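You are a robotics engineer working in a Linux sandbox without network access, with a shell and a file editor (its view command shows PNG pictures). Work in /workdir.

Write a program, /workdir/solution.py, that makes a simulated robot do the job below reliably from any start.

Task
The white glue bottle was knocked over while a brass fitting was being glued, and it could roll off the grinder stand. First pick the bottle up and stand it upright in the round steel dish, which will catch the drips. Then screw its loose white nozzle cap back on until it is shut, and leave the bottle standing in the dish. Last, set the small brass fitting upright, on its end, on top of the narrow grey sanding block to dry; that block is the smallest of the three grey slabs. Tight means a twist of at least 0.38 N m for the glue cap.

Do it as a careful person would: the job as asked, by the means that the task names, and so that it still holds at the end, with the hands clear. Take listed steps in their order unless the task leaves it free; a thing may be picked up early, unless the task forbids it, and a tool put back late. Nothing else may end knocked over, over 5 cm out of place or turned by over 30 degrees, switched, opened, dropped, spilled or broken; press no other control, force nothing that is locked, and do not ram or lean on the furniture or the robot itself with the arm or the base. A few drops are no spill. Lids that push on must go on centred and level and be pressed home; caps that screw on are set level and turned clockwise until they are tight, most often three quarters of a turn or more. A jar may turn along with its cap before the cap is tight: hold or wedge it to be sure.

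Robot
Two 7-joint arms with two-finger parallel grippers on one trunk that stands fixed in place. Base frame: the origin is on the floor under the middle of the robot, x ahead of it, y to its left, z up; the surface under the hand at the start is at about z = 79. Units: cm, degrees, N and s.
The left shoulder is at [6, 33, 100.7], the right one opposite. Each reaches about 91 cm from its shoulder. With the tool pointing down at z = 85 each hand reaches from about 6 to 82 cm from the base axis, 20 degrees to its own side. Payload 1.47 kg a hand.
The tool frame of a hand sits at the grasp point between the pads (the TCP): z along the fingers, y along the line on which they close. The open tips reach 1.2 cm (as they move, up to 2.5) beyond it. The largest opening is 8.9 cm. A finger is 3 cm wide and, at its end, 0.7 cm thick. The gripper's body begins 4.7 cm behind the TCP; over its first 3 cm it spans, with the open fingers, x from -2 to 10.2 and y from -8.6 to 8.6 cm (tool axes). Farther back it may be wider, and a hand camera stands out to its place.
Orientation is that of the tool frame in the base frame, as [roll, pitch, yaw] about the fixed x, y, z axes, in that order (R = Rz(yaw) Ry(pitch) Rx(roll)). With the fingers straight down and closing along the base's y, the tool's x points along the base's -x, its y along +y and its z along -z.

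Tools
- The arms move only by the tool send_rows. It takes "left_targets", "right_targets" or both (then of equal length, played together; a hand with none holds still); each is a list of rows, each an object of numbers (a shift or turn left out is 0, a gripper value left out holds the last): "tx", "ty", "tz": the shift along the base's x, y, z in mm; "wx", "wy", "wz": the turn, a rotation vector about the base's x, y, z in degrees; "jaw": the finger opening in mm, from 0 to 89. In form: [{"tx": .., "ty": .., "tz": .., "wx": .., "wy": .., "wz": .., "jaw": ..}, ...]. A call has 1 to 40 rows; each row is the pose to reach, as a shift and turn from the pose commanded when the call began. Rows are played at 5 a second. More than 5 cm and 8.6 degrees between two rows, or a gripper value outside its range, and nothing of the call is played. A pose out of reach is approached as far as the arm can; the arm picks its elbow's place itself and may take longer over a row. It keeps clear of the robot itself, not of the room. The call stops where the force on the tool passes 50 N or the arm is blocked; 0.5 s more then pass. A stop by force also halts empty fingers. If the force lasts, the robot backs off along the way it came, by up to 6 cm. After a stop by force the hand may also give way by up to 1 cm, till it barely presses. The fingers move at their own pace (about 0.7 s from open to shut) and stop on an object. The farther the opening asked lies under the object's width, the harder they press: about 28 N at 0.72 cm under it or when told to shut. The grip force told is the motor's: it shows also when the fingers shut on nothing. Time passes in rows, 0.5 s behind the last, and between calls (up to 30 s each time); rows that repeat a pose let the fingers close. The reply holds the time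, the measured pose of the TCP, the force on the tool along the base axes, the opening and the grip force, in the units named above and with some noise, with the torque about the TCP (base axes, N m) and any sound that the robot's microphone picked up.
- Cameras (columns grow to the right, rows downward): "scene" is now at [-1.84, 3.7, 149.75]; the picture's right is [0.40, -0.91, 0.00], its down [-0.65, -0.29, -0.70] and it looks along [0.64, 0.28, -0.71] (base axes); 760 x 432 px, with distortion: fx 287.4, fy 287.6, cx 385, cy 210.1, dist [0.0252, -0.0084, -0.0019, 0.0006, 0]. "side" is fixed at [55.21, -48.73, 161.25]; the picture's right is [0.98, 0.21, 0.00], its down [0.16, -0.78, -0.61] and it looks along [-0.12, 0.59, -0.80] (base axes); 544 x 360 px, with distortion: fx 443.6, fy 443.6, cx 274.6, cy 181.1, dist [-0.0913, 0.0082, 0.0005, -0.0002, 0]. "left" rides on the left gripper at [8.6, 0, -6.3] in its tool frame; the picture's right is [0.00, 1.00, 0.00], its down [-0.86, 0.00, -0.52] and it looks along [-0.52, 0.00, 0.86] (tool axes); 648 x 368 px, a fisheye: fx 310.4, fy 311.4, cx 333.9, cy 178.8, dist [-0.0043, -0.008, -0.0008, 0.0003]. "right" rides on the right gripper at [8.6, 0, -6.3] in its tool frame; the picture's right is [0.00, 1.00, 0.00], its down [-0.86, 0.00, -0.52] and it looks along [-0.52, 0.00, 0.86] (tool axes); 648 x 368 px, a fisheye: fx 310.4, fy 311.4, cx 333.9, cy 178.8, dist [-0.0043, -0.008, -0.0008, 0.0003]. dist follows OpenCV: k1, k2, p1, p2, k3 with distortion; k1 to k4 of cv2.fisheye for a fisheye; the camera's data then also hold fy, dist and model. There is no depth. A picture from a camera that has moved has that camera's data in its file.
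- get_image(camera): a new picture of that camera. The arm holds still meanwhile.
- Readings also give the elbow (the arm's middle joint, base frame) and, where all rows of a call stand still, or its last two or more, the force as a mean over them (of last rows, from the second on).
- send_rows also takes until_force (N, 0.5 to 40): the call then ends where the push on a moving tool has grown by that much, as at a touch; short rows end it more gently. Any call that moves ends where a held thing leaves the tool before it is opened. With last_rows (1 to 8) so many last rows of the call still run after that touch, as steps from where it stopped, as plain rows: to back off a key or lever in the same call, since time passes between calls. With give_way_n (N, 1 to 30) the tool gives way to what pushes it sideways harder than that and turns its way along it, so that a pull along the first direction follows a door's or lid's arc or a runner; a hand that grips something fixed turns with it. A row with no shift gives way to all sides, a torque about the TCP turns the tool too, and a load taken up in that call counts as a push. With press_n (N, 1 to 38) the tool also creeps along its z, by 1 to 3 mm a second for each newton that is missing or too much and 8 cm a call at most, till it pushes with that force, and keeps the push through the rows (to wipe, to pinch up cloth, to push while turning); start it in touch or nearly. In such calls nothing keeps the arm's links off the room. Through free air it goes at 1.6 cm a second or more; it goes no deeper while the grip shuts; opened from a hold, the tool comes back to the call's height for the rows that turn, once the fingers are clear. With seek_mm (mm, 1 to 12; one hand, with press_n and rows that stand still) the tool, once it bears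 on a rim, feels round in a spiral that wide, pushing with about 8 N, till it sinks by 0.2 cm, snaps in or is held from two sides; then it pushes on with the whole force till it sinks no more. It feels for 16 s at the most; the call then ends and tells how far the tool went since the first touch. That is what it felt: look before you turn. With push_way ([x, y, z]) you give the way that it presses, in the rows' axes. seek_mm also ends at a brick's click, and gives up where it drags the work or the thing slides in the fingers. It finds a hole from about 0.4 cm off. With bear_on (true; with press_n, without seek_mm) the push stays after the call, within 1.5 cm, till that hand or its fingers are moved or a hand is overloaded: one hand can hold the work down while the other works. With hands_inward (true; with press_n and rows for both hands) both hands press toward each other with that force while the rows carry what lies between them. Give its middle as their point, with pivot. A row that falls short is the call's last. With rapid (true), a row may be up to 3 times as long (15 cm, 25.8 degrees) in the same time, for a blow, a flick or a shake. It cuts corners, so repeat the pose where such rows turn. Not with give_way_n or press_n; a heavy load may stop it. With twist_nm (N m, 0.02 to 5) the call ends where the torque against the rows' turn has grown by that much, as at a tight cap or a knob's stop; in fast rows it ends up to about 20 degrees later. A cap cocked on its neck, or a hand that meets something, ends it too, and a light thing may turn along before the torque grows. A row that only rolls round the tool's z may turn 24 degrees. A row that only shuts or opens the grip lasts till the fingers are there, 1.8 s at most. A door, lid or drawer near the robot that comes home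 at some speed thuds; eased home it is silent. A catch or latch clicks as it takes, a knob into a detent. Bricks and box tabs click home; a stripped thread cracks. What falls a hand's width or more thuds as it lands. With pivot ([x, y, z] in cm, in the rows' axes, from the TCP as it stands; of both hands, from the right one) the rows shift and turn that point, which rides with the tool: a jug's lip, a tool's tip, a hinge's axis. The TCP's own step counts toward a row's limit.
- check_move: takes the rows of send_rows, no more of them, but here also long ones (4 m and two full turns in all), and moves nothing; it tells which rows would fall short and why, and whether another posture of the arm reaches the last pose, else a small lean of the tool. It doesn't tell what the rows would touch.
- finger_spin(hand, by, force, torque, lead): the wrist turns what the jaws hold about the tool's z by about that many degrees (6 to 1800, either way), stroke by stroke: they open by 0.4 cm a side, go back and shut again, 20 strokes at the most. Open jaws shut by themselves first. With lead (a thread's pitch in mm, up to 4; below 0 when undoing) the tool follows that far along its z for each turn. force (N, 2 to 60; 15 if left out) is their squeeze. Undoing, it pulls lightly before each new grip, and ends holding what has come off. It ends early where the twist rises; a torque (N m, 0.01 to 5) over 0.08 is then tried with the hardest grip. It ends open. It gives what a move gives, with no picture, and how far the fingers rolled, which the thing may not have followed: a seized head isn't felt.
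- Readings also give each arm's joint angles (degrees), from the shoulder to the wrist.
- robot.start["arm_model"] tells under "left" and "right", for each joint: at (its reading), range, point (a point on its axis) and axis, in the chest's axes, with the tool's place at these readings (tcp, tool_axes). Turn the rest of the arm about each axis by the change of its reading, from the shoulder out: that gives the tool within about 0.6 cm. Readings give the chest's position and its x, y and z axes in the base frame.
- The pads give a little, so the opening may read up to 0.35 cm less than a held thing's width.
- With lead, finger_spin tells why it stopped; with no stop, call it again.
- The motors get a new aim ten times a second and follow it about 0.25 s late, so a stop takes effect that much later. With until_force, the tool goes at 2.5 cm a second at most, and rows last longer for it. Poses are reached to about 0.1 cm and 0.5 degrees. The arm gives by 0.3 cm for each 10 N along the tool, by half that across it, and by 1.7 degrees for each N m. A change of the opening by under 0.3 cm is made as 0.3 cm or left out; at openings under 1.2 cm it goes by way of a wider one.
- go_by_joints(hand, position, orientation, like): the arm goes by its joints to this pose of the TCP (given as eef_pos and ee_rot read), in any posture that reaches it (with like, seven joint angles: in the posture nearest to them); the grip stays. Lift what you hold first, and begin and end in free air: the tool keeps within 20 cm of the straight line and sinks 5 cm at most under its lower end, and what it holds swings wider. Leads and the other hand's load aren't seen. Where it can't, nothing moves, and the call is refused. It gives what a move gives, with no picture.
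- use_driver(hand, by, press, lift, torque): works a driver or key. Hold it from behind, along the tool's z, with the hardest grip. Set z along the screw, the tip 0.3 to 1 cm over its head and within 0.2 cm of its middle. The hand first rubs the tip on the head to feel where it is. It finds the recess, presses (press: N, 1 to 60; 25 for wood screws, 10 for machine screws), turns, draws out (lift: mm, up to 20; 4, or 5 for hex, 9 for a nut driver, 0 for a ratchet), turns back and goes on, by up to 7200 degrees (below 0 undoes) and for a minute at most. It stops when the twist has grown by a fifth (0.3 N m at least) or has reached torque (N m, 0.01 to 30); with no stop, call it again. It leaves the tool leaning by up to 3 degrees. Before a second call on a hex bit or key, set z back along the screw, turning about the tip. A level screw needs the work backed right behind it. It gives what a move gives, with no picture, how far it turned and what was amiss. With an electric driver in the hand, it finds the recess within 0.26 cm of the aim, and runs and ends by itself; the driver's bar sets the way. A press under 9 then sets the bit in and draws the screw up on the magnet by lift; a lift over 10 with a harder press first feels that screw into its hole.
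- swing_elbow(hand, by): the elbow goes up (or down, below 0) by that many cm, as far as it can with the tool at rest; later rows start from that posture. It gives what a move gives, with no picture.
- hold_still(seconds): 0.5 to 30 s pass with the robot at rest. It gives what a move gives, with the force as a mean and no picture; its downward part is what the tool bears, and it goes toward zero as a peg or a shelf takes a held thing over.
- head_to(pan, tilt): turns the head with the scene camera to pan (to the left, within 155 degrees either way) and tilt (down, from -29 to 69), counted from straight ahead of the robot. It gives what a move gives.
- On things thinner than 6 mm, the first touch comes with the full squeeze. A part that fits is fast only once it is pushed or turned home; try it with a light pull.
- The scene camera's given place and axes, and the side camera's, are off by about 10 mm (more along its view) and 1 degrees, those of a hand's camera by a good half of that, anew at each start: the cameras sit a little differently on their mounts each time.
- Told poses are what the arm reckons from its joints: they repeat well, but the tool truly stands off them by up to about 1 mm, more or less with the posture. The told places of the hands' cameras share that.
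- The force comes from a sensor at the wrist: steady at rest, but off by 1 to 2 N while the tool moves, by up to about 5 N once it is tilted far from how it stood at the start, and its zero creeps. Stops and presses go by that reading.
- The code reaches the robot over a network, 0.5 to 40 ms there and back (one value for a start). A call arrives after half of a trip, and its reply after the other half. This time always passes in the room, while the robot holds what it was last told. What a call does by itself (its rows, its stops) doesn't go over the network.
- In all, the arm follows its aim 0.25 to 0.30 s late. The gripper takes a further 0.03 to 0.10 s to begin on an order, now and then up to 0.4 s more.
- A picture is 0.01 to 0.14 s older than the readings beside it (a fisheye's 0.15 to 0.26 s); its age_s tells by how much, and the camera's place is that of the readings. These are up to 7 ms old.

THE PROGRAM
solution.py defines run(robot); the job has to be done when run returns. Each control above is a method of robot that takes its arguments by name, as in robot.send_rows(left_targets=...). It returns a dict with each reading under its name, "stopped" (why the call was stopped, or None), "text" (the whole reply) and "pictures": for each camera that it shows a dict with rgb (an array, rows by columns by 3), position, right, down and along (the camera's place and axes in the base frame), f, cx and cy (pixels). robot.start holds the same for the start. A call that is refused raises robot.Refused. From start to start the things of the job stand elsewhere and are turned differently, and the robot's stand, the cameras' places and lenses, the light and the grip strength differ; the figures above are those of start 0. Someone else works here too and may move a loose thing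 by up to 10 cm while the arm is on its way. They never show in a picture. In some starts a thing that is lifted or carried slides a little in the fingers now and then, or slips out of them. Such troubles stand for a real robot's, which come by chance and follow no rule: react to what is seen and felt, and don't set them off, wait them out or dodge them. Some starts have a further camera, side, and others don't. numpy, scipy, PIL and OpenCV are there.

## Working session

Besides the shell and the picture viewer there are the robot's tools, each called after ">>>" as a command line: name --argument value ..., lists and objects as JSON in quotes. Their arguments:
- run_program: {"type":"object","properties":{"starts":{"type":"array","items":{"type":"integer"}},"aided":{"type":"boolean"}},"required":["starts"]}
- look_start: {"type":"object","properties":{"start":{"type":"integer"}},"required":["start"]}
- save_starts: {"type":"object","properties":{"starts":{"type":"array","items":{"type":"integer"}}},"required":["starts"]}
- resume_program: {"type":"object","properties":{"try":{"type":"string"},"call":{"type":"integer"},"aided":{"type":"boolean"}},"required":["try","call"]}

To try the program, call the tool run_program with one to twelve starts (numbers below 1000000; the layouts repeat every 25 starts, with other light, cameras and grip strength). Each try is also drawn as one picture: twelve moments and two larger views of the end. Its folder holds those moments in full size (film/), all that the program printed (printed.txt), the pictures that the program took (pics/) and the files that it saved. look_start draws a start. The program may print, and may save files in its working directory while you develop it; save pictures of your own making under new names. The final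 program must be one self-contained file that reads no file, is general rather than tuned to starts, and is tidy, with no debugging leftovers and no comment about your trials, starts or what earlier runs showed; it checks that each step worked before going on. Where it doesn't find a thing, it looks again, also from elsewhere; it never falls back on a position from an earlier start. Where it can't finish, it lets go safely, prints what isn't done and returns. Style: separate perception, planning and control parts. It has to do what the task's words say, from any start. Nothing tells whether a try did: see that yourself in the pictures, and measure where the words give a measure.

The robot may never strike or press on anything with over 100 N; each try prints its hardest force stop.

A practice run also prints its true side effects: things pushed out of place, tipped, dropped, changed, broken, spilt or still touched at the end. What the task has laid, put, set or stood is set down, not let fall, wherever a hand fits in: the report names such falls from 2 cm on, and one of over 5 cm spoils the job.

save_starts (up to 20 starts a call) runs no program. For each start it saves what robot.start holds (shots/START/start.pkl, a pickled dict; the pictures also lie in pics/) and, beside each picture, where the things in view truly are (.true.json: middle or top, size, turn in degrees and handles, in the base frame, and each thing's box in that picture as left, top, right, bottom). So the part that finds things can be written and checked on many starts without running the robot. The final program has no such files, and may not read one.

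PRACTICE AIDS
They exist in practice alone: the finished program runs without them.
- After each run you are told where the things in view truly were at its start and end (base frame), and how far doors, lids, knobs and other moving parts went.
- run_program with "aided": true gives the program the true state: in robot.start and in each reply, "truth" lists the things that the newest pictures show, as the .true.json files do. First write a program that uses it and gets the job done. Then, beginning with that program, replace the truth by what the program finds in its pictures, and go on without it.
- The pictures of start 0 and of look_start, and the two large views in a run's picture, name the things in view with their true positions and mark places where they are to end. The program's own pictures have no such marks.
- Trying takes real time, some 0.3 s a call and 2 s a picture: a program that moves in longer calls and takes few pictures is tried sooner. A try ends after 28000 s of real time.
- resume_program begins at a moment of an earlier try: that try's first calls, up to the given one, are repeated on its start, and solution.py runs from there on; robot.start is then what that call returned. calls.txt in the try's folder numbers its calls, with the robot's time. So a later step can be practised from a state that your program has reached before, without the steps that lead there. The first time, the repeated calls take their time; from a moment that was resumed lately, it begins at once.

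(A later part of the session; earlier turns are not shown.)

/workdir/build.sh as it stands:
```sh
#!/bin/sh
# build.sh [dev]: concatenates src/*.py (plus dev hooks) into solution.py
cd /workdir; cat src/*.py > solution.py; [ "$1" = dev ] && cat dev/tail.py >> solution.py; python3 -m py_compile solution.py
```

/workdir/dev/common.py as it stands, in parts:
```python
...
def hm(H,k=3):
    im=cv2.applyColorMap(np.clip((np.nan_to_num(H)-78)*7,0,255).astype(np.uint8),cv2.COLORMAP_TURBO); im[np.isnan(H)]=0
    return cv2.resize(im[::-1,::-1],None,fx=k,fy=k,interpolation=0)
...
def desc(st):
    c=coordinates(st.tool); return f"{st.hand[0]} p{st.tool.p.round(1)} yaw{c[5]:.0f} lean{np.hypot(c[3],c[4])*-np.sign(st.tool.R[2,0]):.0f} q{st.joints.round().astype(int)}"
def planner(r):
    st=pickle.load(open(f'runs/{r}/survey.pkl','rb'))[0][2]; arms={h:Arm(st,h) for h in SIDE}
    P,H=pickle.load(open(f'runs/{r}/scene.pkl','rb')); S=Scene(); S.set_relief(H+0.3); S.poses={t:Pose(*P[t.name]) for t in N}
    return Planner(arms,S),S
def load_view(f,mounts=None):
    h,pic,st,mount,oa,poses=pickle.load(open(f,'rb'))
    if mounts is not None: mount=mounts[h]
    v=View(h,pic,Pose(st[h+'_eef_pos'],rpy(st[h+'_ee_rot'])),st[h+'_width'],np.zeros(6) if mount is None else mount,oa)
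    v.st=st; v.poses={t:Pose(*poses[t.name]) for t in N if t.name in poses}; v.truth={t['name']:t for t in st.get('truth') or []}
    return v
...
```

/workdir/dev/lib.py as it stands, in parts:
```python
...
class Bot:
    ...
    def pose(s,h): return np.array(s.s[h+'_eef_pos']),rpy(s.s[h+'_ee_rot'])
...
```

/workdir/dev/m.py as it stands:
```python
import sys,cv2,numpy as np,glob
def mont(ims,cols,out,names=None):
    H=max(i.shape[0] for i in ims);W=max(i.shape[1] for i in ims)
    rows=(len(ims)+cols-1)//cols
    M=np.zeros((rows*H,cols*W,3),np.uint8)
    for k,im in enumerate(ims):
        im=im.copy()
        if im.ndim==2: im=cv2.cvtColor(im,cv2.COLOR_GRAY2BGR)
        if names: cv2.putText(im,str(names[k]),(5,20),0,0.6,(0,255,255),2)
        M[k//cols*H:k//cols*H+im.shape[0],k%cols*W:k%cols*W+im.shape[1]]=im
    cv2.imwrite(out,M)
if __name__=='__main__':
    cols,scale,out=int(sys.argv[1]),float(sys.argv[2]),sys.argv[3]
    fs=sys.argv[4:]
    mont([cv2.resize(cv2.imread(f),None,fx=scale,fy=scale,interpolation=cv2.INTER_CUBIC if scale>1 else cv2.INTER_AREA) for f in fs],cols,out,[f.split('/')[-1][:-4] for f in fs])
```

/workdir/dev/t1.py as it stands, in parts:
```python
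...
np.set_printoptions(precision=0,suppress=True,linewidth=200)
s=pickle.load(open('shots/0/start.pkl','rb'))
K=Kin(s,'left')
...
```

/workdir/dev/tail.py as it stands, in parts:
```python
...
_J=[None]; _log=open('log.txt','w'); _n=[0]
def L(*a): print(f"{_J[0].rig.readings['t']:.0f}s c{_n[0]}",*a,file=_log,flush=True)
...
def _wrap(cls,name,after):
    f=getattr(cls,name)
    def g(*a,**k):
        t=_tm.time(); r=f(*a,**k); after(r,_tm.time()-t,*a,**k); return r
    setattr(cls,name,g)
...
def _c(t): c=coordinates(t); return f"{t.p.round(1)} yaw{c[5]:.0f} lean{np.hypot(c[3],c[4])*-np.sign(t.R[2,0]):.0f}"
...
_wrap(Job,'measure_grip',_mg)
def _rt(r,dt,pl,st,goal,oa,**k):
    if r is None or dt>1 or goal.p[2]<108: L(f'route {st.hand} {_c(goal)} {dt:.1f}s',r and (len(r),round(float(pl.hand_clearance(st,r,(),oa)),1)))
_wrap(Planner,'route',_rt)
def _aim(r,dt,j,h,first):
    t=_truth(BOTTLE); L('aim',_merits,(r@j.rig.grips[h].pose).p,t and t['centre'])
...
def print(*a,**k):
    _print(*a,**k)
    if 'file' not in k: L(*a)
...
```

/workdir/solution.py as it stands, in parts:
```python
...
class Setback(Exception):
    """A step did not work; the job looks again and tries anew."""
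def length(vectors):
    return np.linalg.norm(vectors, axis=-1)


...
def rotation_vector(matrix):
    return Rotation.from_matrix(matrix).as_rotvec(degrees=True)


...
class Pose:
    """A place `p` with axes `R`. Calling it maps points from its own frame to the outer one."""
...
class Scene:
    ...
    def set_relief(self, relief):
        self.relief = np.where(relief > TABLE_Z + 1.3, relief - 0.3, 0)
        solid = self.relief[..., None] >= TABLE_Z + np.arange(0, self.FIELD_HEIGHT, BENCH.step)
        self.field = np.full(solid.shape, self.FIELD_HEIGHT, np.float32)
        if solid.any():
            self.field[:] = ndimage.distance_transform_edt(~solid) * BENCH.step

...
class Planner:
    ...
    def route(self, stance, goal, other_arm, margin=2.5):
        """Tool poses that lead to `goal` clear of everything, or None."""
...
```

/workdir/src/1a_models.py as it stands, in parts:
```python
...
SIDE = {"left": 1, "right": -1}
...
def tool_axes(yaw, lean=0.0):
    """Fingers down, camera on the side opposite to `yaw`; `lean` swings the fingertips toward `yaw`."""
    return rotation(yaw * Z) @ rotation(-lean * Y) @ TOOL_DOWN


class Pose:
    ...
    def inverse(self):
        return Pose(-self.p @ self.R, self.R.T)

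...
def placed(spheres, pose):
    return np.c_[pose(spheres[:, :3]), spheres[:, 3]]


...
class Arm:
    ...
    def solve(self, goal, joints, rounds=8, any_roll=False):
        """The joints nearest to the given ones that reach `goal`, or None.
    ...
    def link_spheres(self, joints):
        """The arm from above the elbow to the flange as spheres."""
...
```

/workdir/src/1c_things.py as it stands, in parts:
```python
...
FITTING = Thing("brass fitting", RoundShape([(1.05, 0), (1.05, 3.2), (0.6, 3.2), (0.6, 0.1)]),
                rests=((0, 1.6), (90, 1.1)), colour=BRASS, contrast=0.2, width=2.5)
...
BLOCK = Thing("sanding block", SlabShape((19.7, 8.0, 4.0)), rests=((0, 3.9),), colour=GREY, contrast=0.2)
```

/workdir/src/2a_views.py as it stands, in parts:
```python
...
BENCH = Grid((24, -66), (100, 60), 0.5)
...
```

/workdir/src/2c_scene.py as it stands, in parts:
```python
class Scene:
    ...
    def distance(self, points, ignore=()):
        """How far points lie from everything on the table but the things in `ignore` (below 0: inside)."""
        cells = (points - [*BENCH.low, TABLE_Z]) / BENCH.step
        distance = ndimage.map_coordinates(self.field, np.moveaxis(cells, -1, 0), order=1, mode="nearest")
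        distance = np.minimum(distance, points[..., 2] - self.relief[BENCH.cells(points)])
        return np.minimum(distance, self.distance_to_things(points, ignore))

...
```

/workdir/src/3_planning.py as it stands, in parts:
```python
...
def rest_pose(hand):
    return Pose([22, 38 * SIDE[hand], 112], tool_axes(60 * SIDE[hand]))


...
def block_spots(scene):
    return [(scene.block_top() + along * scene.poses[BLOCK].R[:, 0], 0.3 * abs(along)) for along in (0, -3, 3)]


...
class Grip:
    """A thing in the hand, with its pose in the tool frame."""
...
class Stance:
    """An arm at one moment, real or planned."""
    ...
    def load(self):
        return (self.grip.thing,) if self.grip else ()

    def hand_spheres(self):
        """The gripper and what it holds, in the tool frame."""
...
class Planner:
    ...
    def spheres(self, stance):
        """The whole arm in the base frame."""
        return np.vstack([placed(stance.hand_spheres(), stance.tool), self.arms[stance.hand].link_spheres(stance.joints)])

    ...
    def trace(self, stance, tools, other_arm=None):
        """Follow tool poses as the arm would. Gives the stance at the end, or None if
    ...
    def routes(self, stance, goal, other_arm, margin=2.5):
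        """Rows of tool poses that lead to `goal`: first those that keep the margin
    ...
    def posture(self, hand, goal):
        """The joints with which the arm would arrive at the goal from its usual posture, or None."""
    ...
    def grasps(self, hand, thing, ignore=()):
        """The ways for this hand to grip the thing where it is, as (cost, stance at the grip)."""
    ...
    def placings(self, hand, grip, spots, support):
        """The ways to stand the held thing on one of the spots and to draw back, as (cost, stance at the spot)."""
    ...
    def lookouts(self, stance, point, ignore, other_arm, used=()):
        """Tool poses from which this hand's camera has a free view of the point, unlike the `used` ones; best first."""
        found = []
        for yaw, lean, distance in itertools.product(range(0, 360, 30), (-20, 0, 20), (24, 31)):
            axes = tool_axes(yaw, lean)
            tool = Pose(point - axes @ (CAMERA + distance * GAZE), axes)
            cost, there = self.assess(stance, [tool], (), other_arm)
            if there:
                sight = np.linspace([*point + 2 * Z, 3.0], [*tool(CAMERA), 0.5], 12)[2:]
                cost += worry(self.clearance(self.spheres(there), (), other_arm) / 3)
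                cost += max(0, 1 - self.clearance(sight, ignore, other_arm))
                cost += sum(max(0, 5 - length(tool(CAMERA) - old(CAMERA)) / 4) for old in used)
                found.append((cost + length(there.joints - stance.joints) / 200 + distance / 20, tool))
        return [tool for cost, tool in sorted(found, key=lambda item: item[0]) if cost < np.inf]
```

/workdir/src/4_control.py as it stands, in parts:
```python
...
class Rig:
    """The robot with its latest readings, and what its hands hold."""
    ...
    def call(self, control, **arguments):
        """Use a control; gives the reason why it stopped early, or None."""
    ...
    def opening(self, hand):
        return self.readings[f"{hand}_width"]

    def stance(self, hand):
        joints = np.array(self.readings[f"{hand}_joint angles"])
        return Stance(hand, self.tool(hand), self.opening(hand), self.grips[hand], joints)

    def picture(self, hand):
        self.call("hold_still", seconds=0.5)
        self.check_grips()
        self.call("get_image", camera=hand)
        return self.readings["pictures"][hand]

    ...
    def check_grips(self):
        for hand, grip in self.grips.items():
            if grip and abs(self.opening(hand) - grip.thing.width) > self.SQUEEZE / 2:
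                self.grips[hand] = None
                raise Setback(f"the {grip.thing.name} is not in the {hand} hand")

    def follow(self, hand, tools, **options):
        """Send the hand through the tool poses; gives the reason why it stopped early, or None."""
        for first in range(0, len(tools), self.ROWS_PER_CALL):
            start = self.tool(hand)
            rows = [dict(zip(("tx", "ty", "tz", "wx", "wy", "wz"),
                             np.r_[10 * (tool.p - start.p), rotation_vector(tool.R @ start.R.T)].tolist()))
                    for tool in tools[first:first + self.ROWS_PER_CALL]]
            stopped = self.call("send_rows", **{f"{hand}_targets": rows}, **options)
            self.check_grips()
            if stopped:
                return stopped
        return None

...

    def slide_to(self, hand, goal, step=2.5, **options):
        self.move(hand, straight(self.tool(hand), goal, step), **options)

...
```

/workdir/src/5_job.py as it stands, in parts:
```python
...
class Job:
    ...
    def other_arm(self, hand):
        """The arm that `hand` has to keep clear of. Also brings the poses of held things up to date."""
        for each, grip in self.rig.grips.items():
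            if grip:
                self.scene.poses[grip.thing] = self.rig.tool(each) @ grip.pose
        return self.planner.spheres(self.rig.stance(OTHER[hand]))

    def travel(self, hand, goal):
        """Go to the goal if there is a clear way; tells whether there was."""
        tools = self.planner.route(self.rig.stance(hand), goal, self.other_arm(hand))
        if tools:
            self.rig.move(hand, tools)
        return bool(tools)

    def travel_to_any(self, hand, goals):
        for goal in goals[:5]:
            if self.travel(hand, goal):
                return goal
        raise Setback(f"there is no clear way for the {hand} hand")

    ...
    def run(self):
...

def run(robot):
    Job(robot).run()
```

```bash
cd /workdir; python3 - <<'EOF'
p='src/3_planning.py'; s=open(p).read()
s=s.replace("itertools.product(range(0, 360, 30), (-20, 0, 20), (24, 31))","itertools.product(range(0, 360, 30), (-20, 0, 20), (25, 32, 39))")
s=s.replace("found.append((cost + length(there.joints - stance.joints) / 200 + distance / 20, tool))","found.append((cost + length(there.joints - stance.joints) / 200 + distance / 30, tool))")
open(p,'w').write(s)

p='src/4_control.py'; s=open(p).read()
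old=s[s.index("    def follow(self"):s.index("    def slide_to(")]
new='''    def rows(self, hand, tools):
        start = self.tool(hand)
        steps = [np.r_[10 * (tool.p - start.p), rotation_vector(tool.R @ start.R.T)] for tool in tools]
        return {f"{hand}_targets": [dict(zip(("tx", "ty", "tz", "wx", "wy", "wz"), step.tolist())) for step in steps]}

    def can_follow(self, hand, tools):
        """Ask the robot whether it would get through these tool poses."""
        picks = np.unique(np.linspace(0, len(tools) - 1, 30).round().astype(int))
        try:
            return "every row is in reach" in self.robot.check_move(**self.rows(hand, [tools[k] for k in picks]))["text"]
        except self.robot.Refused:
            return False

    def follow(self, hand, tools, **options):
        """Send the hand through the tool poses; gives the reason why it stopped early, or None."""
        for first in range(0, len(tools), self.ROWS_PER_CALL):
            if first and not self.is_at(hand, tools[first - 1]):
                return "it fell short"
            stopped = self.call("send_rows", **self.rows(hand, tools[first:first + self.ROWS_PER_CALL]), **options)
            self.check_grips()
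            if stopped:
                return stopped
        return None

    def is_at(self, hand, goal):
        tool = self.tool(hand)
        return length(tool.p - goal.p) < 1.0 and length(rotation_vector(tool.R @ goal.R.T)) < 2.0

    def move(self, hand, tools, **options):
        """Like `follow`, for a move that has to get to its end."""
        stopped = self.follow(hand, tools, **options)
        if stopped or not self.is_at(hand, tools[-1]):
            raise Setback(f"the {hand} hand did not get through its move: {stopped or 'it fell short'}")

'''
s=s.replace(old,new); open(p,'w').write(s)

p='src/5_job.py'; s=open(p).read()
old=s[s.index("        tools = self.planner.route(self.rig"):s.index("    def travel_to_any(")]
new='''        routes = self.planner.routes(self.rig.stance(hand), goal, self.other_arm(hand))
        for tools in itertools.islice(routes, 6):
            if self.rig.can_follow(hand, tools):
                self.rig.move(hand, tools)
                return True
        return False

'''
s=s.replace(old,new); open(p,'w').write(s)

p='dev/tail.py'; s=open(p).read()
old=s[s.index("def _rt("):s.index("def _aim(")]
new='''def _tr(r,dt,j,h,goal):
    if not r or goal.p[2]<108 or j.scene.poses and length(goal.p-rest_pose(h).p)>1 and j.rig.opening(h)>1: L(f'travel {h} {_c(goal)} {dt:.0f}s',r,np.round(j.rig.stance(h).joints).astype(int))
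_wrap(Job,'travel',_tr)
_cf=Rig.can_follow
def _can(rig,h,tools):
    r=_cf(rig,h,tools); _n[0]+=CHECK_COUNTS
    if not r:
        picks = np.unique(np.linspace(0, len(tools) - 1, 30).round().astype(int))
        try: t=rig.robot.check_move(**rig.rows(h,[tools[k] for k in picks]))['text']
        except rig.robot.Refused as e: t=str(e)
        _n[0]+=CHECK_COUNTS; L('check',h,len(tools),t[:300])
    return r
CHECK_COUNTS=1
Rig.can_follow=_can
def _state(j):
    _pk.dump(dict(mounts=j.mounts,poses={k.name:(p.p,p.R) for k,p in j.scene.poses.items()},relief=j.scene.relief,tight=j.cap_is_tight,
                  readings={k:x for k,x in j.rig.readings.items() if k!='pictures'}),open(f'state{_n[0]:03d}.pkl','wb'))
def _step(name):
    f=getattr(Job,name)
    def g(j): _state(j); L('STEP',name); return f(j)
    setattr(Job,name,g)
for _x in ('stand_bottle','close_bottle','stand_fitting'): _step(_x)
'''
s=s.replace(old,new)
old=s[s.index("def run(robot):"):]
new='''def run(robot):
    t=_tm.time(); Job.ATTEMPTS=ATTEMPTS
    if RESUME:
        st=_pk.load(open(f'/workdir/runs/{RESUME[0]}/state{int(RESUME[1]):03d}.pkl','rb')); _n[0]=int(RESUME[1])
        class R:
            start={**st['readings'],**robot.start}
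            start.update({k:st['readings'][k] for k in('arm_model',)})
            def __getattr__(s,k): return getattr(robot,k)
        j=_J[0]=Job(R()); j.mounts=st['mounts']; j.cap_is_tight=st['tight']
        j.scene.set_relief(st['relief']+0.3); j.scene.poses={t:Pose(*st['poses'][t.name]) for t in _N if t.name in st['poses']}
        def once(shift): del j.survey
        j.survey=once; j.clear_the_bench=lambda:None
    else: _J[0]=Job(robot)
    try: _J[0].run()
    except Exception: L(_tb.format_exc()); raise
    L('end, real',round(_tm.time()-t))
'''
s=s.replace(old,new); open(p,'w').write(s)
open('build.sh','w').write('''#!/bin/sh
# build.sh [dev ATTEMPTS [RUN CALL]]: concatenates src/*.py (plus dev hooks) into solution.py
cd /workdir; cat src/*.py > solution.py
if [ "$1" = dev ]; then cat dev/tail.py >> solution.py; echo "ATTEMPTS=${2:-2}; RESUME='$3 $4'.split()" >> solution.py; fi
python3 -m py_compile solution.py
''')
# a state file for resuming run 012 after its first survey
import pickle
M,P,H=pickle.load(open('runs/012_start0/scene072.pkl','rb'))
st=pickle.load(open('shots/0/start.pkl','rb')); st.pop('pictures')
pickle.dump(dict(mounts=M,poses=P,relief=H,tight=False,readings=st),open('runs/012_start0/state072.pkl','wb'))
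EOF
sed -n 68,75p runs/012_start0/calls.txt; ./build.sh dev 1 012_start0 72; python3 /tmp/t4.py | grep -v '^  [ho]'
```

```text
68 88.8 s send_rows
69 89.8 s hold_still
70 89.9 s get_image
71 99.9 s send_rows
72 101.4 s go_by_joints
73 132.8 s send_rows
74 138.8 s send_rows
75 139.8 s hold_still
011_start19 [ 39.51 -28.61  80.45]
r p[ 39.2 -28.   89.4] yaw-60 lean69 q[ 16  -2  31 151 -64  80 -31] 1.873297719750604
  look l p[51.  -8.7 98.6] yaw-120 lean20 q[ -2  36  53  82  -9  69 107] 31 9.3 5.4
  look l p[ 48.  -13.8  94.9] yaw-120 lean20 q[-98 -45 117  80  60  83  75] 31 3.4 2.7
  look l p[ 47.3 -15.  105.4] yaw-120 lean-0 q[-102  -55  101   47   57  106   89] 28 3.1 3.1
011_start8 [ 44.79 -15.37  80.39]
r p[ 44.3 -14.9  89.3] yaw-48 lean69 q[ 25  15  32 132 -71  87 -32] 3.0921684783166854
  look l p[ 52.6  -1.8 105.3] yaw-120 lean-0 q[-98 -42 104  72  40  94  74] 28 3.7 3.7
  look l p[56.3  4.6 98.5] yaw-120 lean20 q[-11  28  43  87   2  73  88] 32 10.5 2.5
  look l p[ 44.8 -21.8 109.2] yaw90 lean-20 q[ 24  34  44  63 -13  73 -29] 30 4.9 2.2
011_start2 [60.34 -6.73 80.39]
r p[59.7 -6.5 89.3] yaw-24 lean69 q[ 27  25  19 117 -98  66 -43] 7.243010223898851
  look l p[ 60.3   8.9 105.3] yaw-90 lean-0 q[-10  34  54  69 -27  90 128] 33 8.2 3.5
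  look l p[48.8 13.2 98.5] yaw-60 lean20 q[-69 -49  69 125  65  78  98] 40 5.7 1.5
  look l p[66.   3.1 99.8] yaw-120 lean-0 q[ 13  52  36  41 -27  93  96] 28 6.7 1.8
011_start21 [ 49.79 -11.9   80.41]
r p[ 48.9 -11.3  89.4] yaw-60 lean69 q[ 35  29  21 110 -65  96 -35] 7.151214078241481
  look l p[61.3  8.  98.5] yaw-120 lean20 q[-6 34 33 74  2 79 83] 32 8.1 2.8
  look l p[58.3  2.9 94.9] yaw-120 lean20 q[-5 34 38 83  0 70 88] 32 5.7 2.7
  look l p[ 57.6   1.7 105.3] yaw-120 lean-0 q[  1  35  51  65 -27  91 105] 28 6.6 3.2
```

>>> resume_program --try "012_start0" --call 72 --aided true

```text
start 0: the program ran to its end; ended at 297 s after 109 calls; force stops 0; side effects: none; picture: runs/013_start0/film.png
truly, at the start (base frame, cm): wood glue bottle middle [39.3, 10.1, 82.6], turned -90.0 degrees; steel parts dish middle [52.9, -10.7, 81.1], turned -174.0 degrees; brass fitting middle [50.0, 6.0, 80.6], turned -90.0 degrees; grey sanding block middle [73.2, 1.6, 84.0], turned -145.0 degrees; fittings box middle [60.2, 16.6, 89.0], turned -57.0 degrees; eye shield middle [62.0, -18.4, 106.1], turned to 0.0 degrees (shut 100.0, open 0.0); tool rest middle [53.6, -18.5, 88.0], slid to 0.0 (shut 0.0, open 2.2); clear fittings pack middle [66.1, 16.1, 86.8], turned -57.0 degrees; concrete paver middle [57.4, 33.7, 81.5], turned -57.0 degrees; tool rest clamp knob middle [52.7, -22.1, 87.1], turned to 180.0 degrees (shut 0.0, open 180.0); glue cap middle [40.0, -10.0, 81.1], turned -90.0 degrees; grey lapping stone middle [63.5, 37.7, 85.5], turned -31.0 degrees; grinding wheel middle [64.2, -18.7, 89.7], turned to 0.0 degrees (shut 0.0, open 360.0); belt roller middle [37.9, -40.3, 87.9], turned to 0.0 degrees (shut 0.0, open 360.0); grinder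 switch middle [55.7, -29.5, 82.1], turned to -14.0 degrees (shut -14.0, open 14.0); wide pine packer middle [73.2, 1.8, 80.5], turned -145.0 degrees
truly, at the end (base frame, cm): wood glue bottle middle [52.8, -10.8, 88.7], turned 142.0 degrees; steel parts dish middle [52.9, -10.7, 81.1], turned -174.0 degrees; brass fitting middle [58.0, 3.5, 80.6], turned -88.0 degrees; grey sanding block middle [73.2, 1.6, 84.0], turned -145.0 degrees; fittings box middle [60.2, 16.6, 89.0], turned -57.0 degrees; glue cap middle [52.8, -10.8, 99.2], turned -5.0 degrees; clear fittings pack middle [66.1, 16.1, 86.8], turned -57.0 degrees; tool rest middle [53.6, -18.5, 88.0], slid to 0.0 (shut 0.0, open 2.2); wide pine packer middle [73.2, 1.8, 80.5], turned -145.0 degrees; tool rest clamp knob middle [52.7, -22.1, 87.1], turned to 180.0 degrees (shut 0.0, open 180.0); grinding wheel middle [64.2, -18.7, 89.7], turned to 0.0 degrees (shut 0.0, open 360.0); belt roller middle [37.9, -40.3, 87.9], turned to 0.0 degrees (shut 0.0, open 360.0); eye shield middle [62.0, -18.4, 106.1], turned to 0.0 degrees (shut 100.0, open 0.0); concrete paver middle [57.4, 33.7, 81.5], turned -57.0 degrees; orange rag middle [77.4, -10.2, 83.1], its own corners [[68.6, -5.3, 79.5], [67.3, -14.6, 79.2], [88.5, -18.3, 80.3], [87.2, 2.5, 81.0]], 49% lying open; grey lapping stone middle [63.5, 37.7, 85.5], turned -31.0 degrees
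truly, parts that move: eye shield turns from 100 (shut) to 0 (open) degrees: 0 at the start, 0 to 0 on the way, 0 at the end; tool rest slides from 0 (shut) to 22 (open) mm: 0 at the start, 0 to 0 on the way, 0 at the end; tool rest clamp knob turns from 0 (shut) to 180 (open) degrees: 180 at the start, 180 to 180 on the way, 180 at the end; grinding wheel turns from 0 (shut) to 360 (open) degrees: 0 at the start, 0 to 0 on the way, 0 at the end; belt roller turns from 0 (shut) to 360 (open) degrees: 0 at the start, 0 to 0 on the way, 0 at the end; grinder switch turns from -14 (shut) to 14 (open) degrees: -14 at the start, -14 to -14 on the way, -14 at the end
done: stand the glue bottle in the dish
cap tightened to 0.54 N m
done: screw the cap on
setback: the brass fitting is not in the left hand
while drawing back: there is no clear way for the left hand
not done: stand the brass fitting on the block
```

```bash
cd /workdir; cat runs/013_start0/log.txt; tail -3 runs/013_start0/calls.txt; ls runs/013_start0
```

```text
101s c72 STEP stand_bottle
116s c75 travel right [40.  10.1 92.3] yaw-0 lean-21 7s True [  26   32   26   84    3   81 -130]
117s c77 find glue bottle right True [0.79] err [0.16 0.18 0.1 ] tilt 90.0/90 true [39.3, 10.1, 82.6]
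126s c83 grip glue bottle [0.86] [8.29 0.16 3.75] [-0.94 -0.01 -0.34] 7.14 28.0 err [0.02 0.18 0.18] tilt 90.7/90 true [39.3, 10.2, 84.5]
131s c85 travel right [ 51.8 -10.2  94.5] yaw-48 lean70 6s True [ 48  20   5 115 -69  84 -45]
141s c89 travel left [64.4  9.3 98.5] yaw-120 lean20 9s True [-2 40 28 62  2 84 81]
142s c91 find steel dish left False [0.32, 0.24, 0.23] err [0.01 0.1  0.  ] tilt 0.0/0 true [52.9, -10.7, 81.1]
144s c93 travel left [ 60.7   3.  105.3] yaw-120 lean-0 3s True [ 16  36  23  56 -13  91  95]
145s c95 find steel dish left True [0.59] err [0.23 0.08 0.  ] tilt 0.0/0 true [52.9, -10.7, 81.1]
147s c97 grip glue bottle [0.76] [7.56 0.13 4.34] [-0.94 -0.   -0.35] 7.14 28.3 err [0.08 0.25 0.64] tilt 0.2/1 true [52.7, -11.2, 93.6]
152s c100 stop send_rows stopped in row 9 (right hand): the force on the tool changed by as much as was asked; the commanded pose now lies on the row's line, as far along as the tool got [('right', [51.54, -9.54, 89.71], [0.3, 0.2, -3.5])]
157s c104 find glue bottle left True [0.8] err [-0.01 -0.14  0.  ] tilt 0.0/0 true [52.7, -10.9, 88.7]
157s c104 done: stand the glue bottle in the dish
157s c104 STEP close_bottle
173s c111 travel right [40.  -9.9 90.8] yaw-60 lean-0 3s True [ 34  -7   0 135   0  52 -86]
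174s c113 find glue cap right True [0.88] err [0.06 0.09 0.01] tilt 0.0/0 true [40.0, -10.0, 81.1]
183s c119 grip glue cap [0.7] [0.1  0.08 2.71] [-0.    0.01 -1.  ] 3.55 26.8 err [ 0.12  0.09 -0.03] tilt 0.3/0 true [40.0, -9.9, 83.2]
186s c121 travel right [ 52.7 -11.  104.8] yaw-75 lean-0 4s True [ 28   7  -2  95   0  78 -80]
199s c124 travel left [48.2 -3.2 93.4] yaw-60 lean69 20s True [-63 -22  96 139 136  49  46]
200s c126 find glue bottle left True [0.68] err [-0.13  0.24  0.01] tilt 0.0/0 true [52.7, -10.9, 88.7]
208s c132 grip glue cap [0.64] [0.08 0.09 2.69] [-0.  0. -1.] 3.55 27.5 err [0.07 0.09 0.01] tilt 0.3/0 true [52.7, -11.0, 104.2]
208s c132 aim [0.57] [ 52.83 -10.76  97.07] [52.8, -10.9, 88.7]
214s c135 stop send_rows stopped in row 13 (right hand): the force on the tool changed by as much as was asked; the commanded pose now lies on the row's line, as far along as the tool got [('right', [52.8, -10.9, 100.09], [-0.5, 0.0, 0.5])]
221s c139 holds True -0.05 [-1.26, -0.47, -7.12]
226s c142 regrip [ 52.84 -10.77 100.09] [-1.3, -0.4, 0.6] 3.59
234s c146 regrip [ 52.81 -10.74 100.02] [-1.0, 0.0, 0.3] 3.59
244s c150 regrip [ 52.82 -10.79 100.01] [-0.9, 0.0, 0.2] 3.59
246s c151 stop send_rows stopped in row 6 (right hand): the torque grew by the amount asked; the commanded pose is now the measured one [('right', [52.79, -10.77, 99.99], [-0.7, 0.4, 0.0])]
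249s c154 regrip [ 52.79 -10.75  99.99] [-0.3, 0.0, 0.1] 3.55
253s c160 cap tightened to 0.54 N m
262s c166 find glue bottle right True [0.87] err [0.03 0.14 0.01] tilt 0.1/0 true [52.8, -10.8, 88.7]
263s c168 find glue cap right True [0.79] err [0.05 0.08 0.05] tilt 0.3/0 true [52.8, -10.8, 99.2]
263s c168 done: screw the cap on
263s c168 STEP stand_fitting
287s c175 travel left [49.5  5.4 91.3] yaw45 lean25 11s True [ 16  52  55  77 116 -85 122]
288s c177 find brass fitting left True [1.15] err [ 0.05 -0.03 -0.  ] tilt 0.0/0 true [50.0, 6.0, 80.6]
294s c180 setback: the brass fitting is not in the left hand
297s c181 travel left [ 22.  38. 112.] yaw60 lean-0 4s False [ 17  50  53  77 117 -84 121]
297s c181 while drawing back: there is no clear way for the left hand
297s c181 not done: stand the brass fitting on the block
297s c181 end, real 260
179 293.3 s send_rows
180 294.5 s send_rows
181 297.0 s send_rows
calls.txt
film
film.png
log.txt
pics
printed.txt
solution.py
state072.pkl
state104.pkl
state168.pkl
v077.pkl
v083.pkl
v091.pkl
v095.pkl
v097.pkl
v104.pkl
v113.pkl
v119.pkl
v126.pkl
v132.pkl
v166.pkl
v168.pkl
v177.pkl
```

View /workdir/runs/013_start0/film.png

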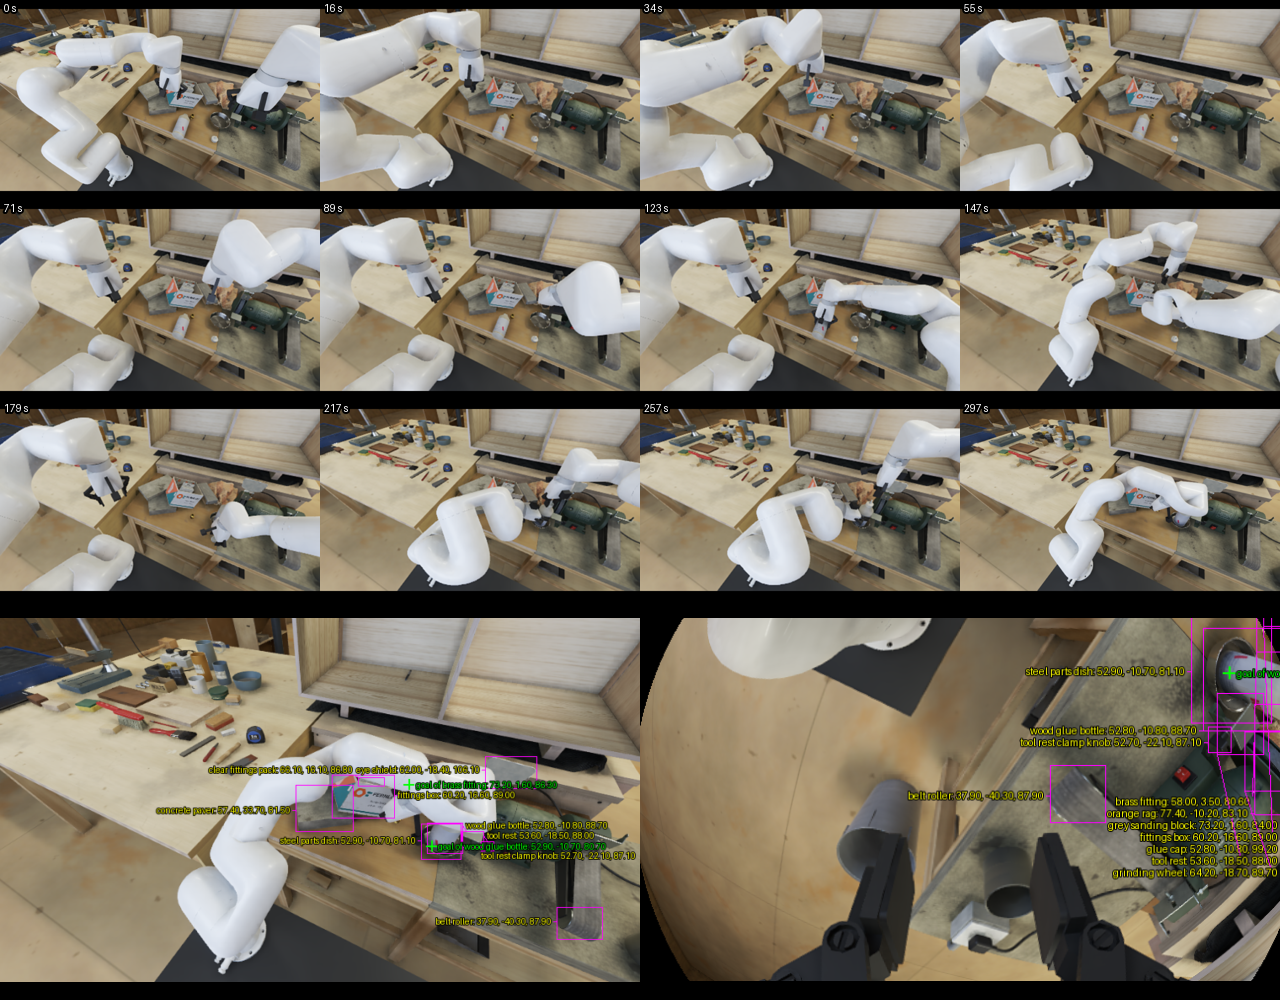

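```bash
cd /workdir; cat >> dev/common.py <<'EOF'
class _Robot:
    class Refused(Exception): pass
def job_at(run,c):
    st=pickle.load(open(f'/workdir/runs/{run}/state{c:03d}.pkl','rb')); r=_Robot(); r.start=st['readings']; j=Job(r); j.mounts=st['mounts']
    j.scene.set_relief(st['relief']+0.3); j.scene.poses={t:Pose(*st['poses'][t.name]) for t in N if t.name in st['poses']}
    return j
def worst(pl,A,ignore=()):
    d=pl.scene.distance(A[...,:3],ignore)-A[...,3]; i=np.unravel_index(d.argmin(),d.shape); return f"{d.min():.1f} index{[int(k) for k in i]} at{A[i]}"
def draw(pl,stances,k=7):
    """top view of relief, things and arms"""
    S=pl.scene; im=cv2.resize(hm(S.relief+0.3,1),None,fx=k/2,fy=k/2,interpolation=0); im=np.pad(im,((0,25*k),(0,0),(0,0)))
    px=lambda p:(int((BENCH.xy[-1,-1][1]-p[1])*k),int((BENCH.xy[-1,-1][0]-p[0])*k))
    for t,p in S.poses.items():
        for q in p(t.shape.surface): cv2.circle(im,px(q),1,(255,255,255),-1)
    for st in stances:
        for s in sorted(pl.spheres(st).tolist(),key=lambda s:s[2]):
            c=cv2.applyColorMap(np.uint8([[np.clip((s[2]-s[3]-78)*7,0,255)]]),cv2.COLORMAP_TURBO)[0,0].tolist(); cv2.circle(im,px(s),int(s[3]*k),c,1)
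    return im[15*k:,10*k:-10*k]
EOF
cat > /tmp/t5.py <<'EOF'
exec(open('/workdir/dev/common.py').read())
j=job_at('013_start0',168); pl,S=j.planner,j.scene
for hand in SIDE:
    G=pl.grasps(hand,FITTING); best=[]; known={}
    for cost,st in G:
        g=Grip(FITTING,st.tool.inverse()@S.poses[FITTING]); k=tuple(np.round(np.r_[g.pose.p,g.pose.axis],1))
        if k not in known: known[k]=pl.placings(hand,g,block_spots(S),BLOCK)
        for c,e in known[k][:8]: best.append((cost+c+length(st.joints-e.joints)/150,cost,c,desc(st),desc(e)))
    for b in sorted(best)[:6]: print('  %.1f %.1f %.1f %s | %s'%b)
v=load_view('runs/013_start0/v177.pkl'); st=Stance('left',v.tool,4.9,None,np.array(v.st['left_joint angles']))
print(worst(pl,pl.arms['left'].link_spheres(st.joints)), worst(pl,placed(st.hand_spheres(),st.tool)))
cv2.imwrite('/tmp/a.png',draw(pl,[st]))
EOF
python3 /tmp/t5.py
```

```text
  4.7 1.8 2.3 l p[49.5  5.4 82.3] yaw45 lean25 q[ 30  20  11 118 -41  48 -65] | l p[72.1  1.1 89.1] yaw33 lean25 q[  31   52    2   57  -27   63 -104]
  4.8 1.9 2.3 l p[49.4  5.5 82.3] yaw30 lean25 q[ 28  17  11 124 -46  38 -75] | l p[72.1  1.1 89.1] yaw33 lean25 q[  31   52    2   57  -27   63 -104]
  4.9 2.0 2.3 l p[49.3  5.7 82.3] yaw15 lean25 q[ 27  14   9 130 -49  29 -87] | l p[72.1  1.1 89.1] yaw33 lean25 q[  31   52    2   57  -27   63 -104]
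  5.0 1.8 2.6 l p[49.5  5.4 82.3] yaw45 lean25 q[ 30  20  11 118 -41  48 -65] | l p[72.   1.3 89.1] yaw21 lean25 q[  30   46    2   68  -26   53 -115]
  5.1 1.9 2.6 l p[49.4  5.5 82.3] yaw30 lean25 q[ 28  17  11 124 -46  38 -75] | l p[72.   1.3 89.1] yaw21 lean25 q[  30   46    2   68  -26   53 -115]
  5.1 2.1 2.3 l p[49.3  5.9 82.3] yaw0 lean25 q[  28   13    5  134  -50   18 -102] | l p[72.1  1.1 89.1] yaw33 lean25 q[  31   52    2   57  -27   63 -104]
  6.7 3.2 3.1 r p[49.4  6.3 82.3] yaw150 lean-25 q[ 38  30  13 103 -42  50 108] | r p[72.   1.8 89.1] yaw162 lean-25 q[ 31  50   2  61 -26  55  63]
  7.2 2.1 4.7 r p[49.3  5.7 82.3] yaw15 lean25 q[  37   23    5  120  -42   19 -116] | r p[69.5 -0.3 89.1] yaw12 lean25 q[  27   36    2   87  -14   34 -154]
  7.2 2.0 4.7 r p[49.3  5.9 82.3] yaw0 lean25 q[ 36  24   9 116 -46  30 -97] | r p[69.5 -0.3 89.1] yaw12 lean25 q[  27   36    2   87  -14   34 -154]
  7.4 2.1 4.7 r p[49.3  6.1 82.3] yaw-15 lean25 q[ 37  27  12 110 -45  40 -84] | r p[69.5 -0.3 89.1] yaw12 lean25 q[  27   36    2   87  -14   34 -154]
  7.4 3.2 3.8 r p[49.4  6.3 82.3] yaw150 lean-25 q[ 38  30  13 103 -42  50 108] | r p[69.5 -0.1 89.1] yaw174 lean-25 q[ 29  39   2  81 -24  42  52]
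  7.4 2.4 4.7 r p[49.4  5.5 82.3] yaw30 lean25 q[  38   22    2  124  -28   11 -144] | r p[69.5 -0.3 89.1] yaw12 lean25 q[  27   36    2   87  -14   34 -154]
8.7 index[11] at[ 44.11  -9.08 111.93   5.5 ] 4.6 index[6] at[52.63  4.47 90.13  0.6 ]
```

View /tmp/a.png

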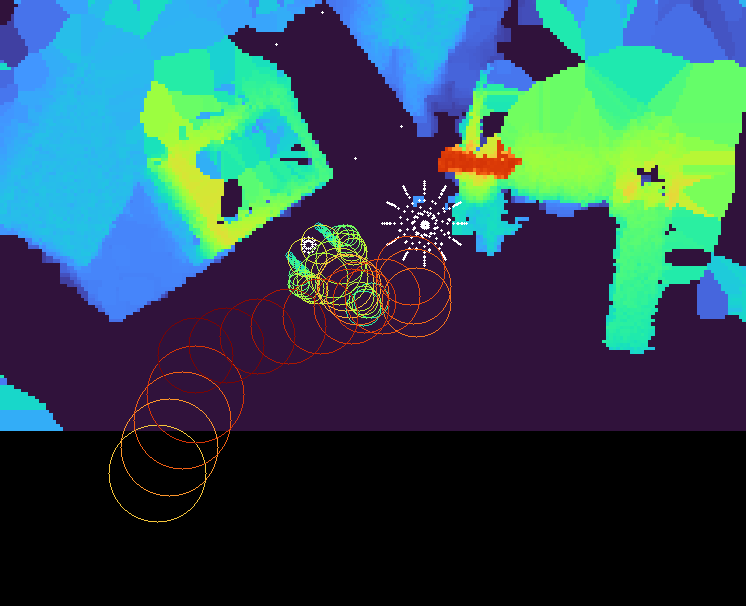

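```bash
cd /workdir; cat > /tmp/t6.py <<'EOF'
exec(open('/workdir/dev/common.py').read())
j=job_at('013_start0',168); pl,S=j.planner,j.scene
goals={'left':[((40,10,92),0,-21),((49.5,5.4,91),45,25),((48,-3,93),-60,69),((48,-8,93),-20,62),((60,3,105),-120,0),((40,-10,91),60,0),((53,-11,105),100,0)],
 'right':[((40,10,92),0,-21),((40,-10,91),-60,0),((53,-11,105),-75,0),((52,-10,94),-48,69),((40,-25,105),0,0)]}
for h in SIDE:
  for p,yaw,seed in (((34,50,113),60,[5,-15,-30,110,0,88,-130]),((32,47,113),60,[10,-25,-30,110,0,88,-130]),((36,50,114),70,[15,-10,-40,110,0,88,-130])):
    rp=Pose([p[0],p[1]*SIDE[h],p[2]],tool_axes(yaw*SIDE[h])); q=pl.arms[h].solve(rp,np.array(seed,float),100); print(h,p,q.round())
    for g,y,l in goals[h]:
        G=Pose(g,tool_axes(y,l)); a=pl.posture(h,G); st=Stance(h,rp,5,None,q); R=next(pl.routes(st,G,None),None)
        print('    ',g,y,l,None if a is None else a.round().astype(int),R and pl.trace(st,R)[0].joints.round().astype(int))
EOF
python3 /tmp/t6.py
```

```text
left (34, 50, 113) [   5.  -32.  -25.  116.  -13.   93. -137.]
     (40, 10, 92) 0 -21 [  26    6    3  116   10   76 -155] [  33    6   -5  116   11   76 -156]
     (49.5, 5.4, 91) 45 25 [ 29  12  14 115 -34  57 -73] [ 17  13  27 115 -37  58 -71]
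     (48, -3, 93) -60 69 [ 64   4 -29 137 137  37  29] [-34  11  70 135 139  29  17]
     (48, -8, 93) -20 62 [  -9   17   62  129 -120   41  -52] [ -58  -52   98  138  -21  -23 -106]
     (60, 3, 105) -120 0 [26 31  4 61 -2 88 90] [19 32 17 60 -9 89 93]
     (40, -10, 91) 60 0 [ 36  18  17 104  -6  59 -64] [ 30  19  24 104  -9  59 -62]
     (53, -11, 105) 100 0 [ 38  41  12  45  -8  94 -34] [ 36  42  17  45 -11  95 -33]
left (32, 47, 113) [   8.  -38.  -22.  120.  -14.   96. -132.]
     (40, 10, 92) 0 -21 [  26    6    3  116   10   76 -155] [  35    6   -7  116   11   76 -156]
     (49.5, 5.4, 91) 45 25 [ 29  12  14 115 -34  57 -73] [ 18  13  26 115 -36  58 -71]
     (48, -3, 93) -60 69 [ 64   4 -29 137 137  37  29] [-41  19  77 134 142  24   9]
     (48, -8, 93) -20 62 [  -9   17   62  129 -120   41  -52] [ -57  -53   96  138  -25  -23 -101]
     (60, 3, 105) -120 0 [26 31  4 61 -2 88 90] [ 17  32  19  60 -10  89  94]
     (40, -10, 91) 60 0 [ 36  18  17 104  -6  59 -64] [ 30  19  24 104  -9  59 -62]
     (53, -11, 105) 100 0 [ 38  41  12  45  -8  94 -34] [ 35  42  18  45 -12  95 -32]
left (36, 50, 114) [  17.  -30.  -32.  111.  -15.   95. -123.]
     (40, 10, 92) 0 -21 [  26    6    3  116   10   76 -155] [  43    6  -15  116   12   77 -157]
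     (49.5, 5.4, 91) 45 25 [ 29  12  14 115 -34  57 -73] [ 30  12  12 115 -33  57 -74]
     (48, -3, 93) -60 69 [ 64   4 -29 137 137  37  29] [  17   23    7  142  -41  -55 -171]
     (48, -8, 93) -20 62 [  -9   17   62  129 -120   41  -52] [-58 -60  91 135 -43 -27 -81]
     (60, 3, 105) -120 0 [26 31  4 61 -2 88 90] [27 31  3 61 -2 88 90]
     (40, -10, 91) 60 0 [ 36  18  17 104  -6  59 -64] [ 42  18  11 104  -4  58 -66]
     (53, -11, 105) 100 0 [ 38  41  12  45  -8  94 -34] [ 41  41   5  45  -3  94 -36]
right (34, 50, 113) [   5.  -32.  -25.  116.  -13.   93. -137.]
     (40, 10, 92) 0 -21 [  35   30   14   85    9   81 -135] [  38   29   10   85   11   81 -136]
     (40, -10, 91) -60 0 [ 27  -7   7 135   1  52 -87] [ 22  -7  12 135   2  52 -87]
     (53, -11, 105) -75 0 [ 24   8   1  94   0  78 -80] [ 20   8   5  94  -1  78 -79]
     (52, -10, 94) -48 69 [ 31  22  23 114 -74  88 -43] [ 12  27  46 114 -80  97 -42]
     (40, -25, 105) 0 0 [  20  -25   -6  128   -3   78 -164] [  29  -26  -13  128   -6   78 -161]
right (32, 47, 113) [   8.  -38.  -22.  120.  -14.   96. -132.]
     (40, 10, 92) 0 -21 [  35   30   14   85    9   81 -135] [  39   29    9   85   11   81 -136]
     (40, -10, 91) -60 0 [ 27  -7   7 135   1  52 -87] [ 23  -7  11 135   2  52 -87]
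     (53, -11, 105) -75 0 [ 24   8   1  94   0  78 -80] [ 21   8   5  94  -1  78 -79]
     (52, -10, 94) -48 69 [ 31  22  23 114 -74  88 -43] [ 13  27  45 114 -80  96 -42]
     (40, -25, 105) 0 0 [  20  -25   -6  128   -3   78 -164] [  32  -27  -15  128   -7   78 -160]
right (36, 50, 114) [  17.  -30.  -32.  111.  -15.   95. -123.]
     (40, 10, 92) 0 -21 [  35   30   14   85    9   81 -135] [  47   29   -2   84   16   82 -139]
     (40, -10, 91) -60 0 [ 27  -7   7 135   1  52 -87] [ 35  -7  -1 135   0  52 -86]
     (53, -11, 105) -75 0 [ 24   8   1  94   0  78 -80] [ 32   8  -8  94   1  78 -81]
     (52, -10, 94) -48 69 [ 31  22  23 114 -74  88 -43] [ 26  23  29 114 -75  90 -43]
     (40, -25, 105) 0 0 [  20  -25   -6  128   -3   78 -164] [  42  -28  -23  128  -11   79 -156]
```

```bash
cd /workdir; cat > /tmp/t7.py <<'EOF'
exec(open('/workdir/dev/common.py').read())
ims=[]
for c in (91,95,97,126,132,177):
    v=load_view(f'runs/013_start0/v{c:03d}.pkl'); ims.append(cv2.resize(v.rgb[...,::-1],None,fx=.8,fy=.8))
cv2.imwrite('/tmp/a.png',np.vstack([np.hstack(ims[:3]),np.hstack(ims[3:])]))
for k in (0,1,2,3,7,13,19,24):
    st=pickle.load(open(f'shots/{k}/start.pkl','rb')); print(k,st['left_eef_pos'],st['right_eef_pos'],st['left_joint angles'],st['chest position'])
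print(st['arm_model']['left']['range'])
EOF
python3 /tmp/t7.py
```

```text
0 [41.79, 19.91, 103.87] [37.21, -12.04, 111.7] [94.0, -41.1, -54.8, 122.2, -32.6, 85.4, -129.9] [0.01, 0.0, 100.7]
1 [44.58, 35.3, 103.82] [45.35, -9.23, 104.38] [-56.7, -26.4, 43.8, 122.7, 18.4, 77.8, 159.8] [-0.0, 0.01, 100.7]
2 [49.42, 30.54, 102.41] [37.93, -9.54, 108.57] [96.7, -47.0, -68.2, 113.4, -42.8, 88.7, -141.7] [-0.02, -0.0, 100.7]
3 [40.71, 22.11, 105.53] [37.78, -10.19, 106.05] [83.0, -39.1, -47.9, 122.9, -28.0, 86.1, -135.5] [-0.0, 0.0, 100.69]
7 [44.01, 31.43, 106.05] [38.53, -6.87, 109.25] [47.6, -25.0, -36.6, 120.5, -14.7, 80.4, -163.8] [-0.0, 0.01, 100.7]
13 [36.66, 28.22, 107.78] [44.55, -12.51, 105.76] [79.6, -53.9, -42.0, 125.7, -33.1, 98.3, -133.6] [0.02, -0.02, 100.7]
19 [44.13, 14.03, 102.26] [42.77, -26.32, 104.4] [76.5, -14.9, -45.1, 118.4, -11.0, 72.5, -144.3] [0.0, -0.0, 100.7]
24 [39.61, 23.95, 109.26] [37.84, -10.04, 109.18] [83.7, -42.9, -45.0, 118.6, -29.0, 94.1, -134.9] [0.01, 0.0, 100.7]
[[-175.0, 175.0], [-116.0, 118.0], [-175.0, 175.0], [-3.0, 181.0], [-175.0, 175.0], [-95.0, 178.0], [-175.0, 175.0]]
```

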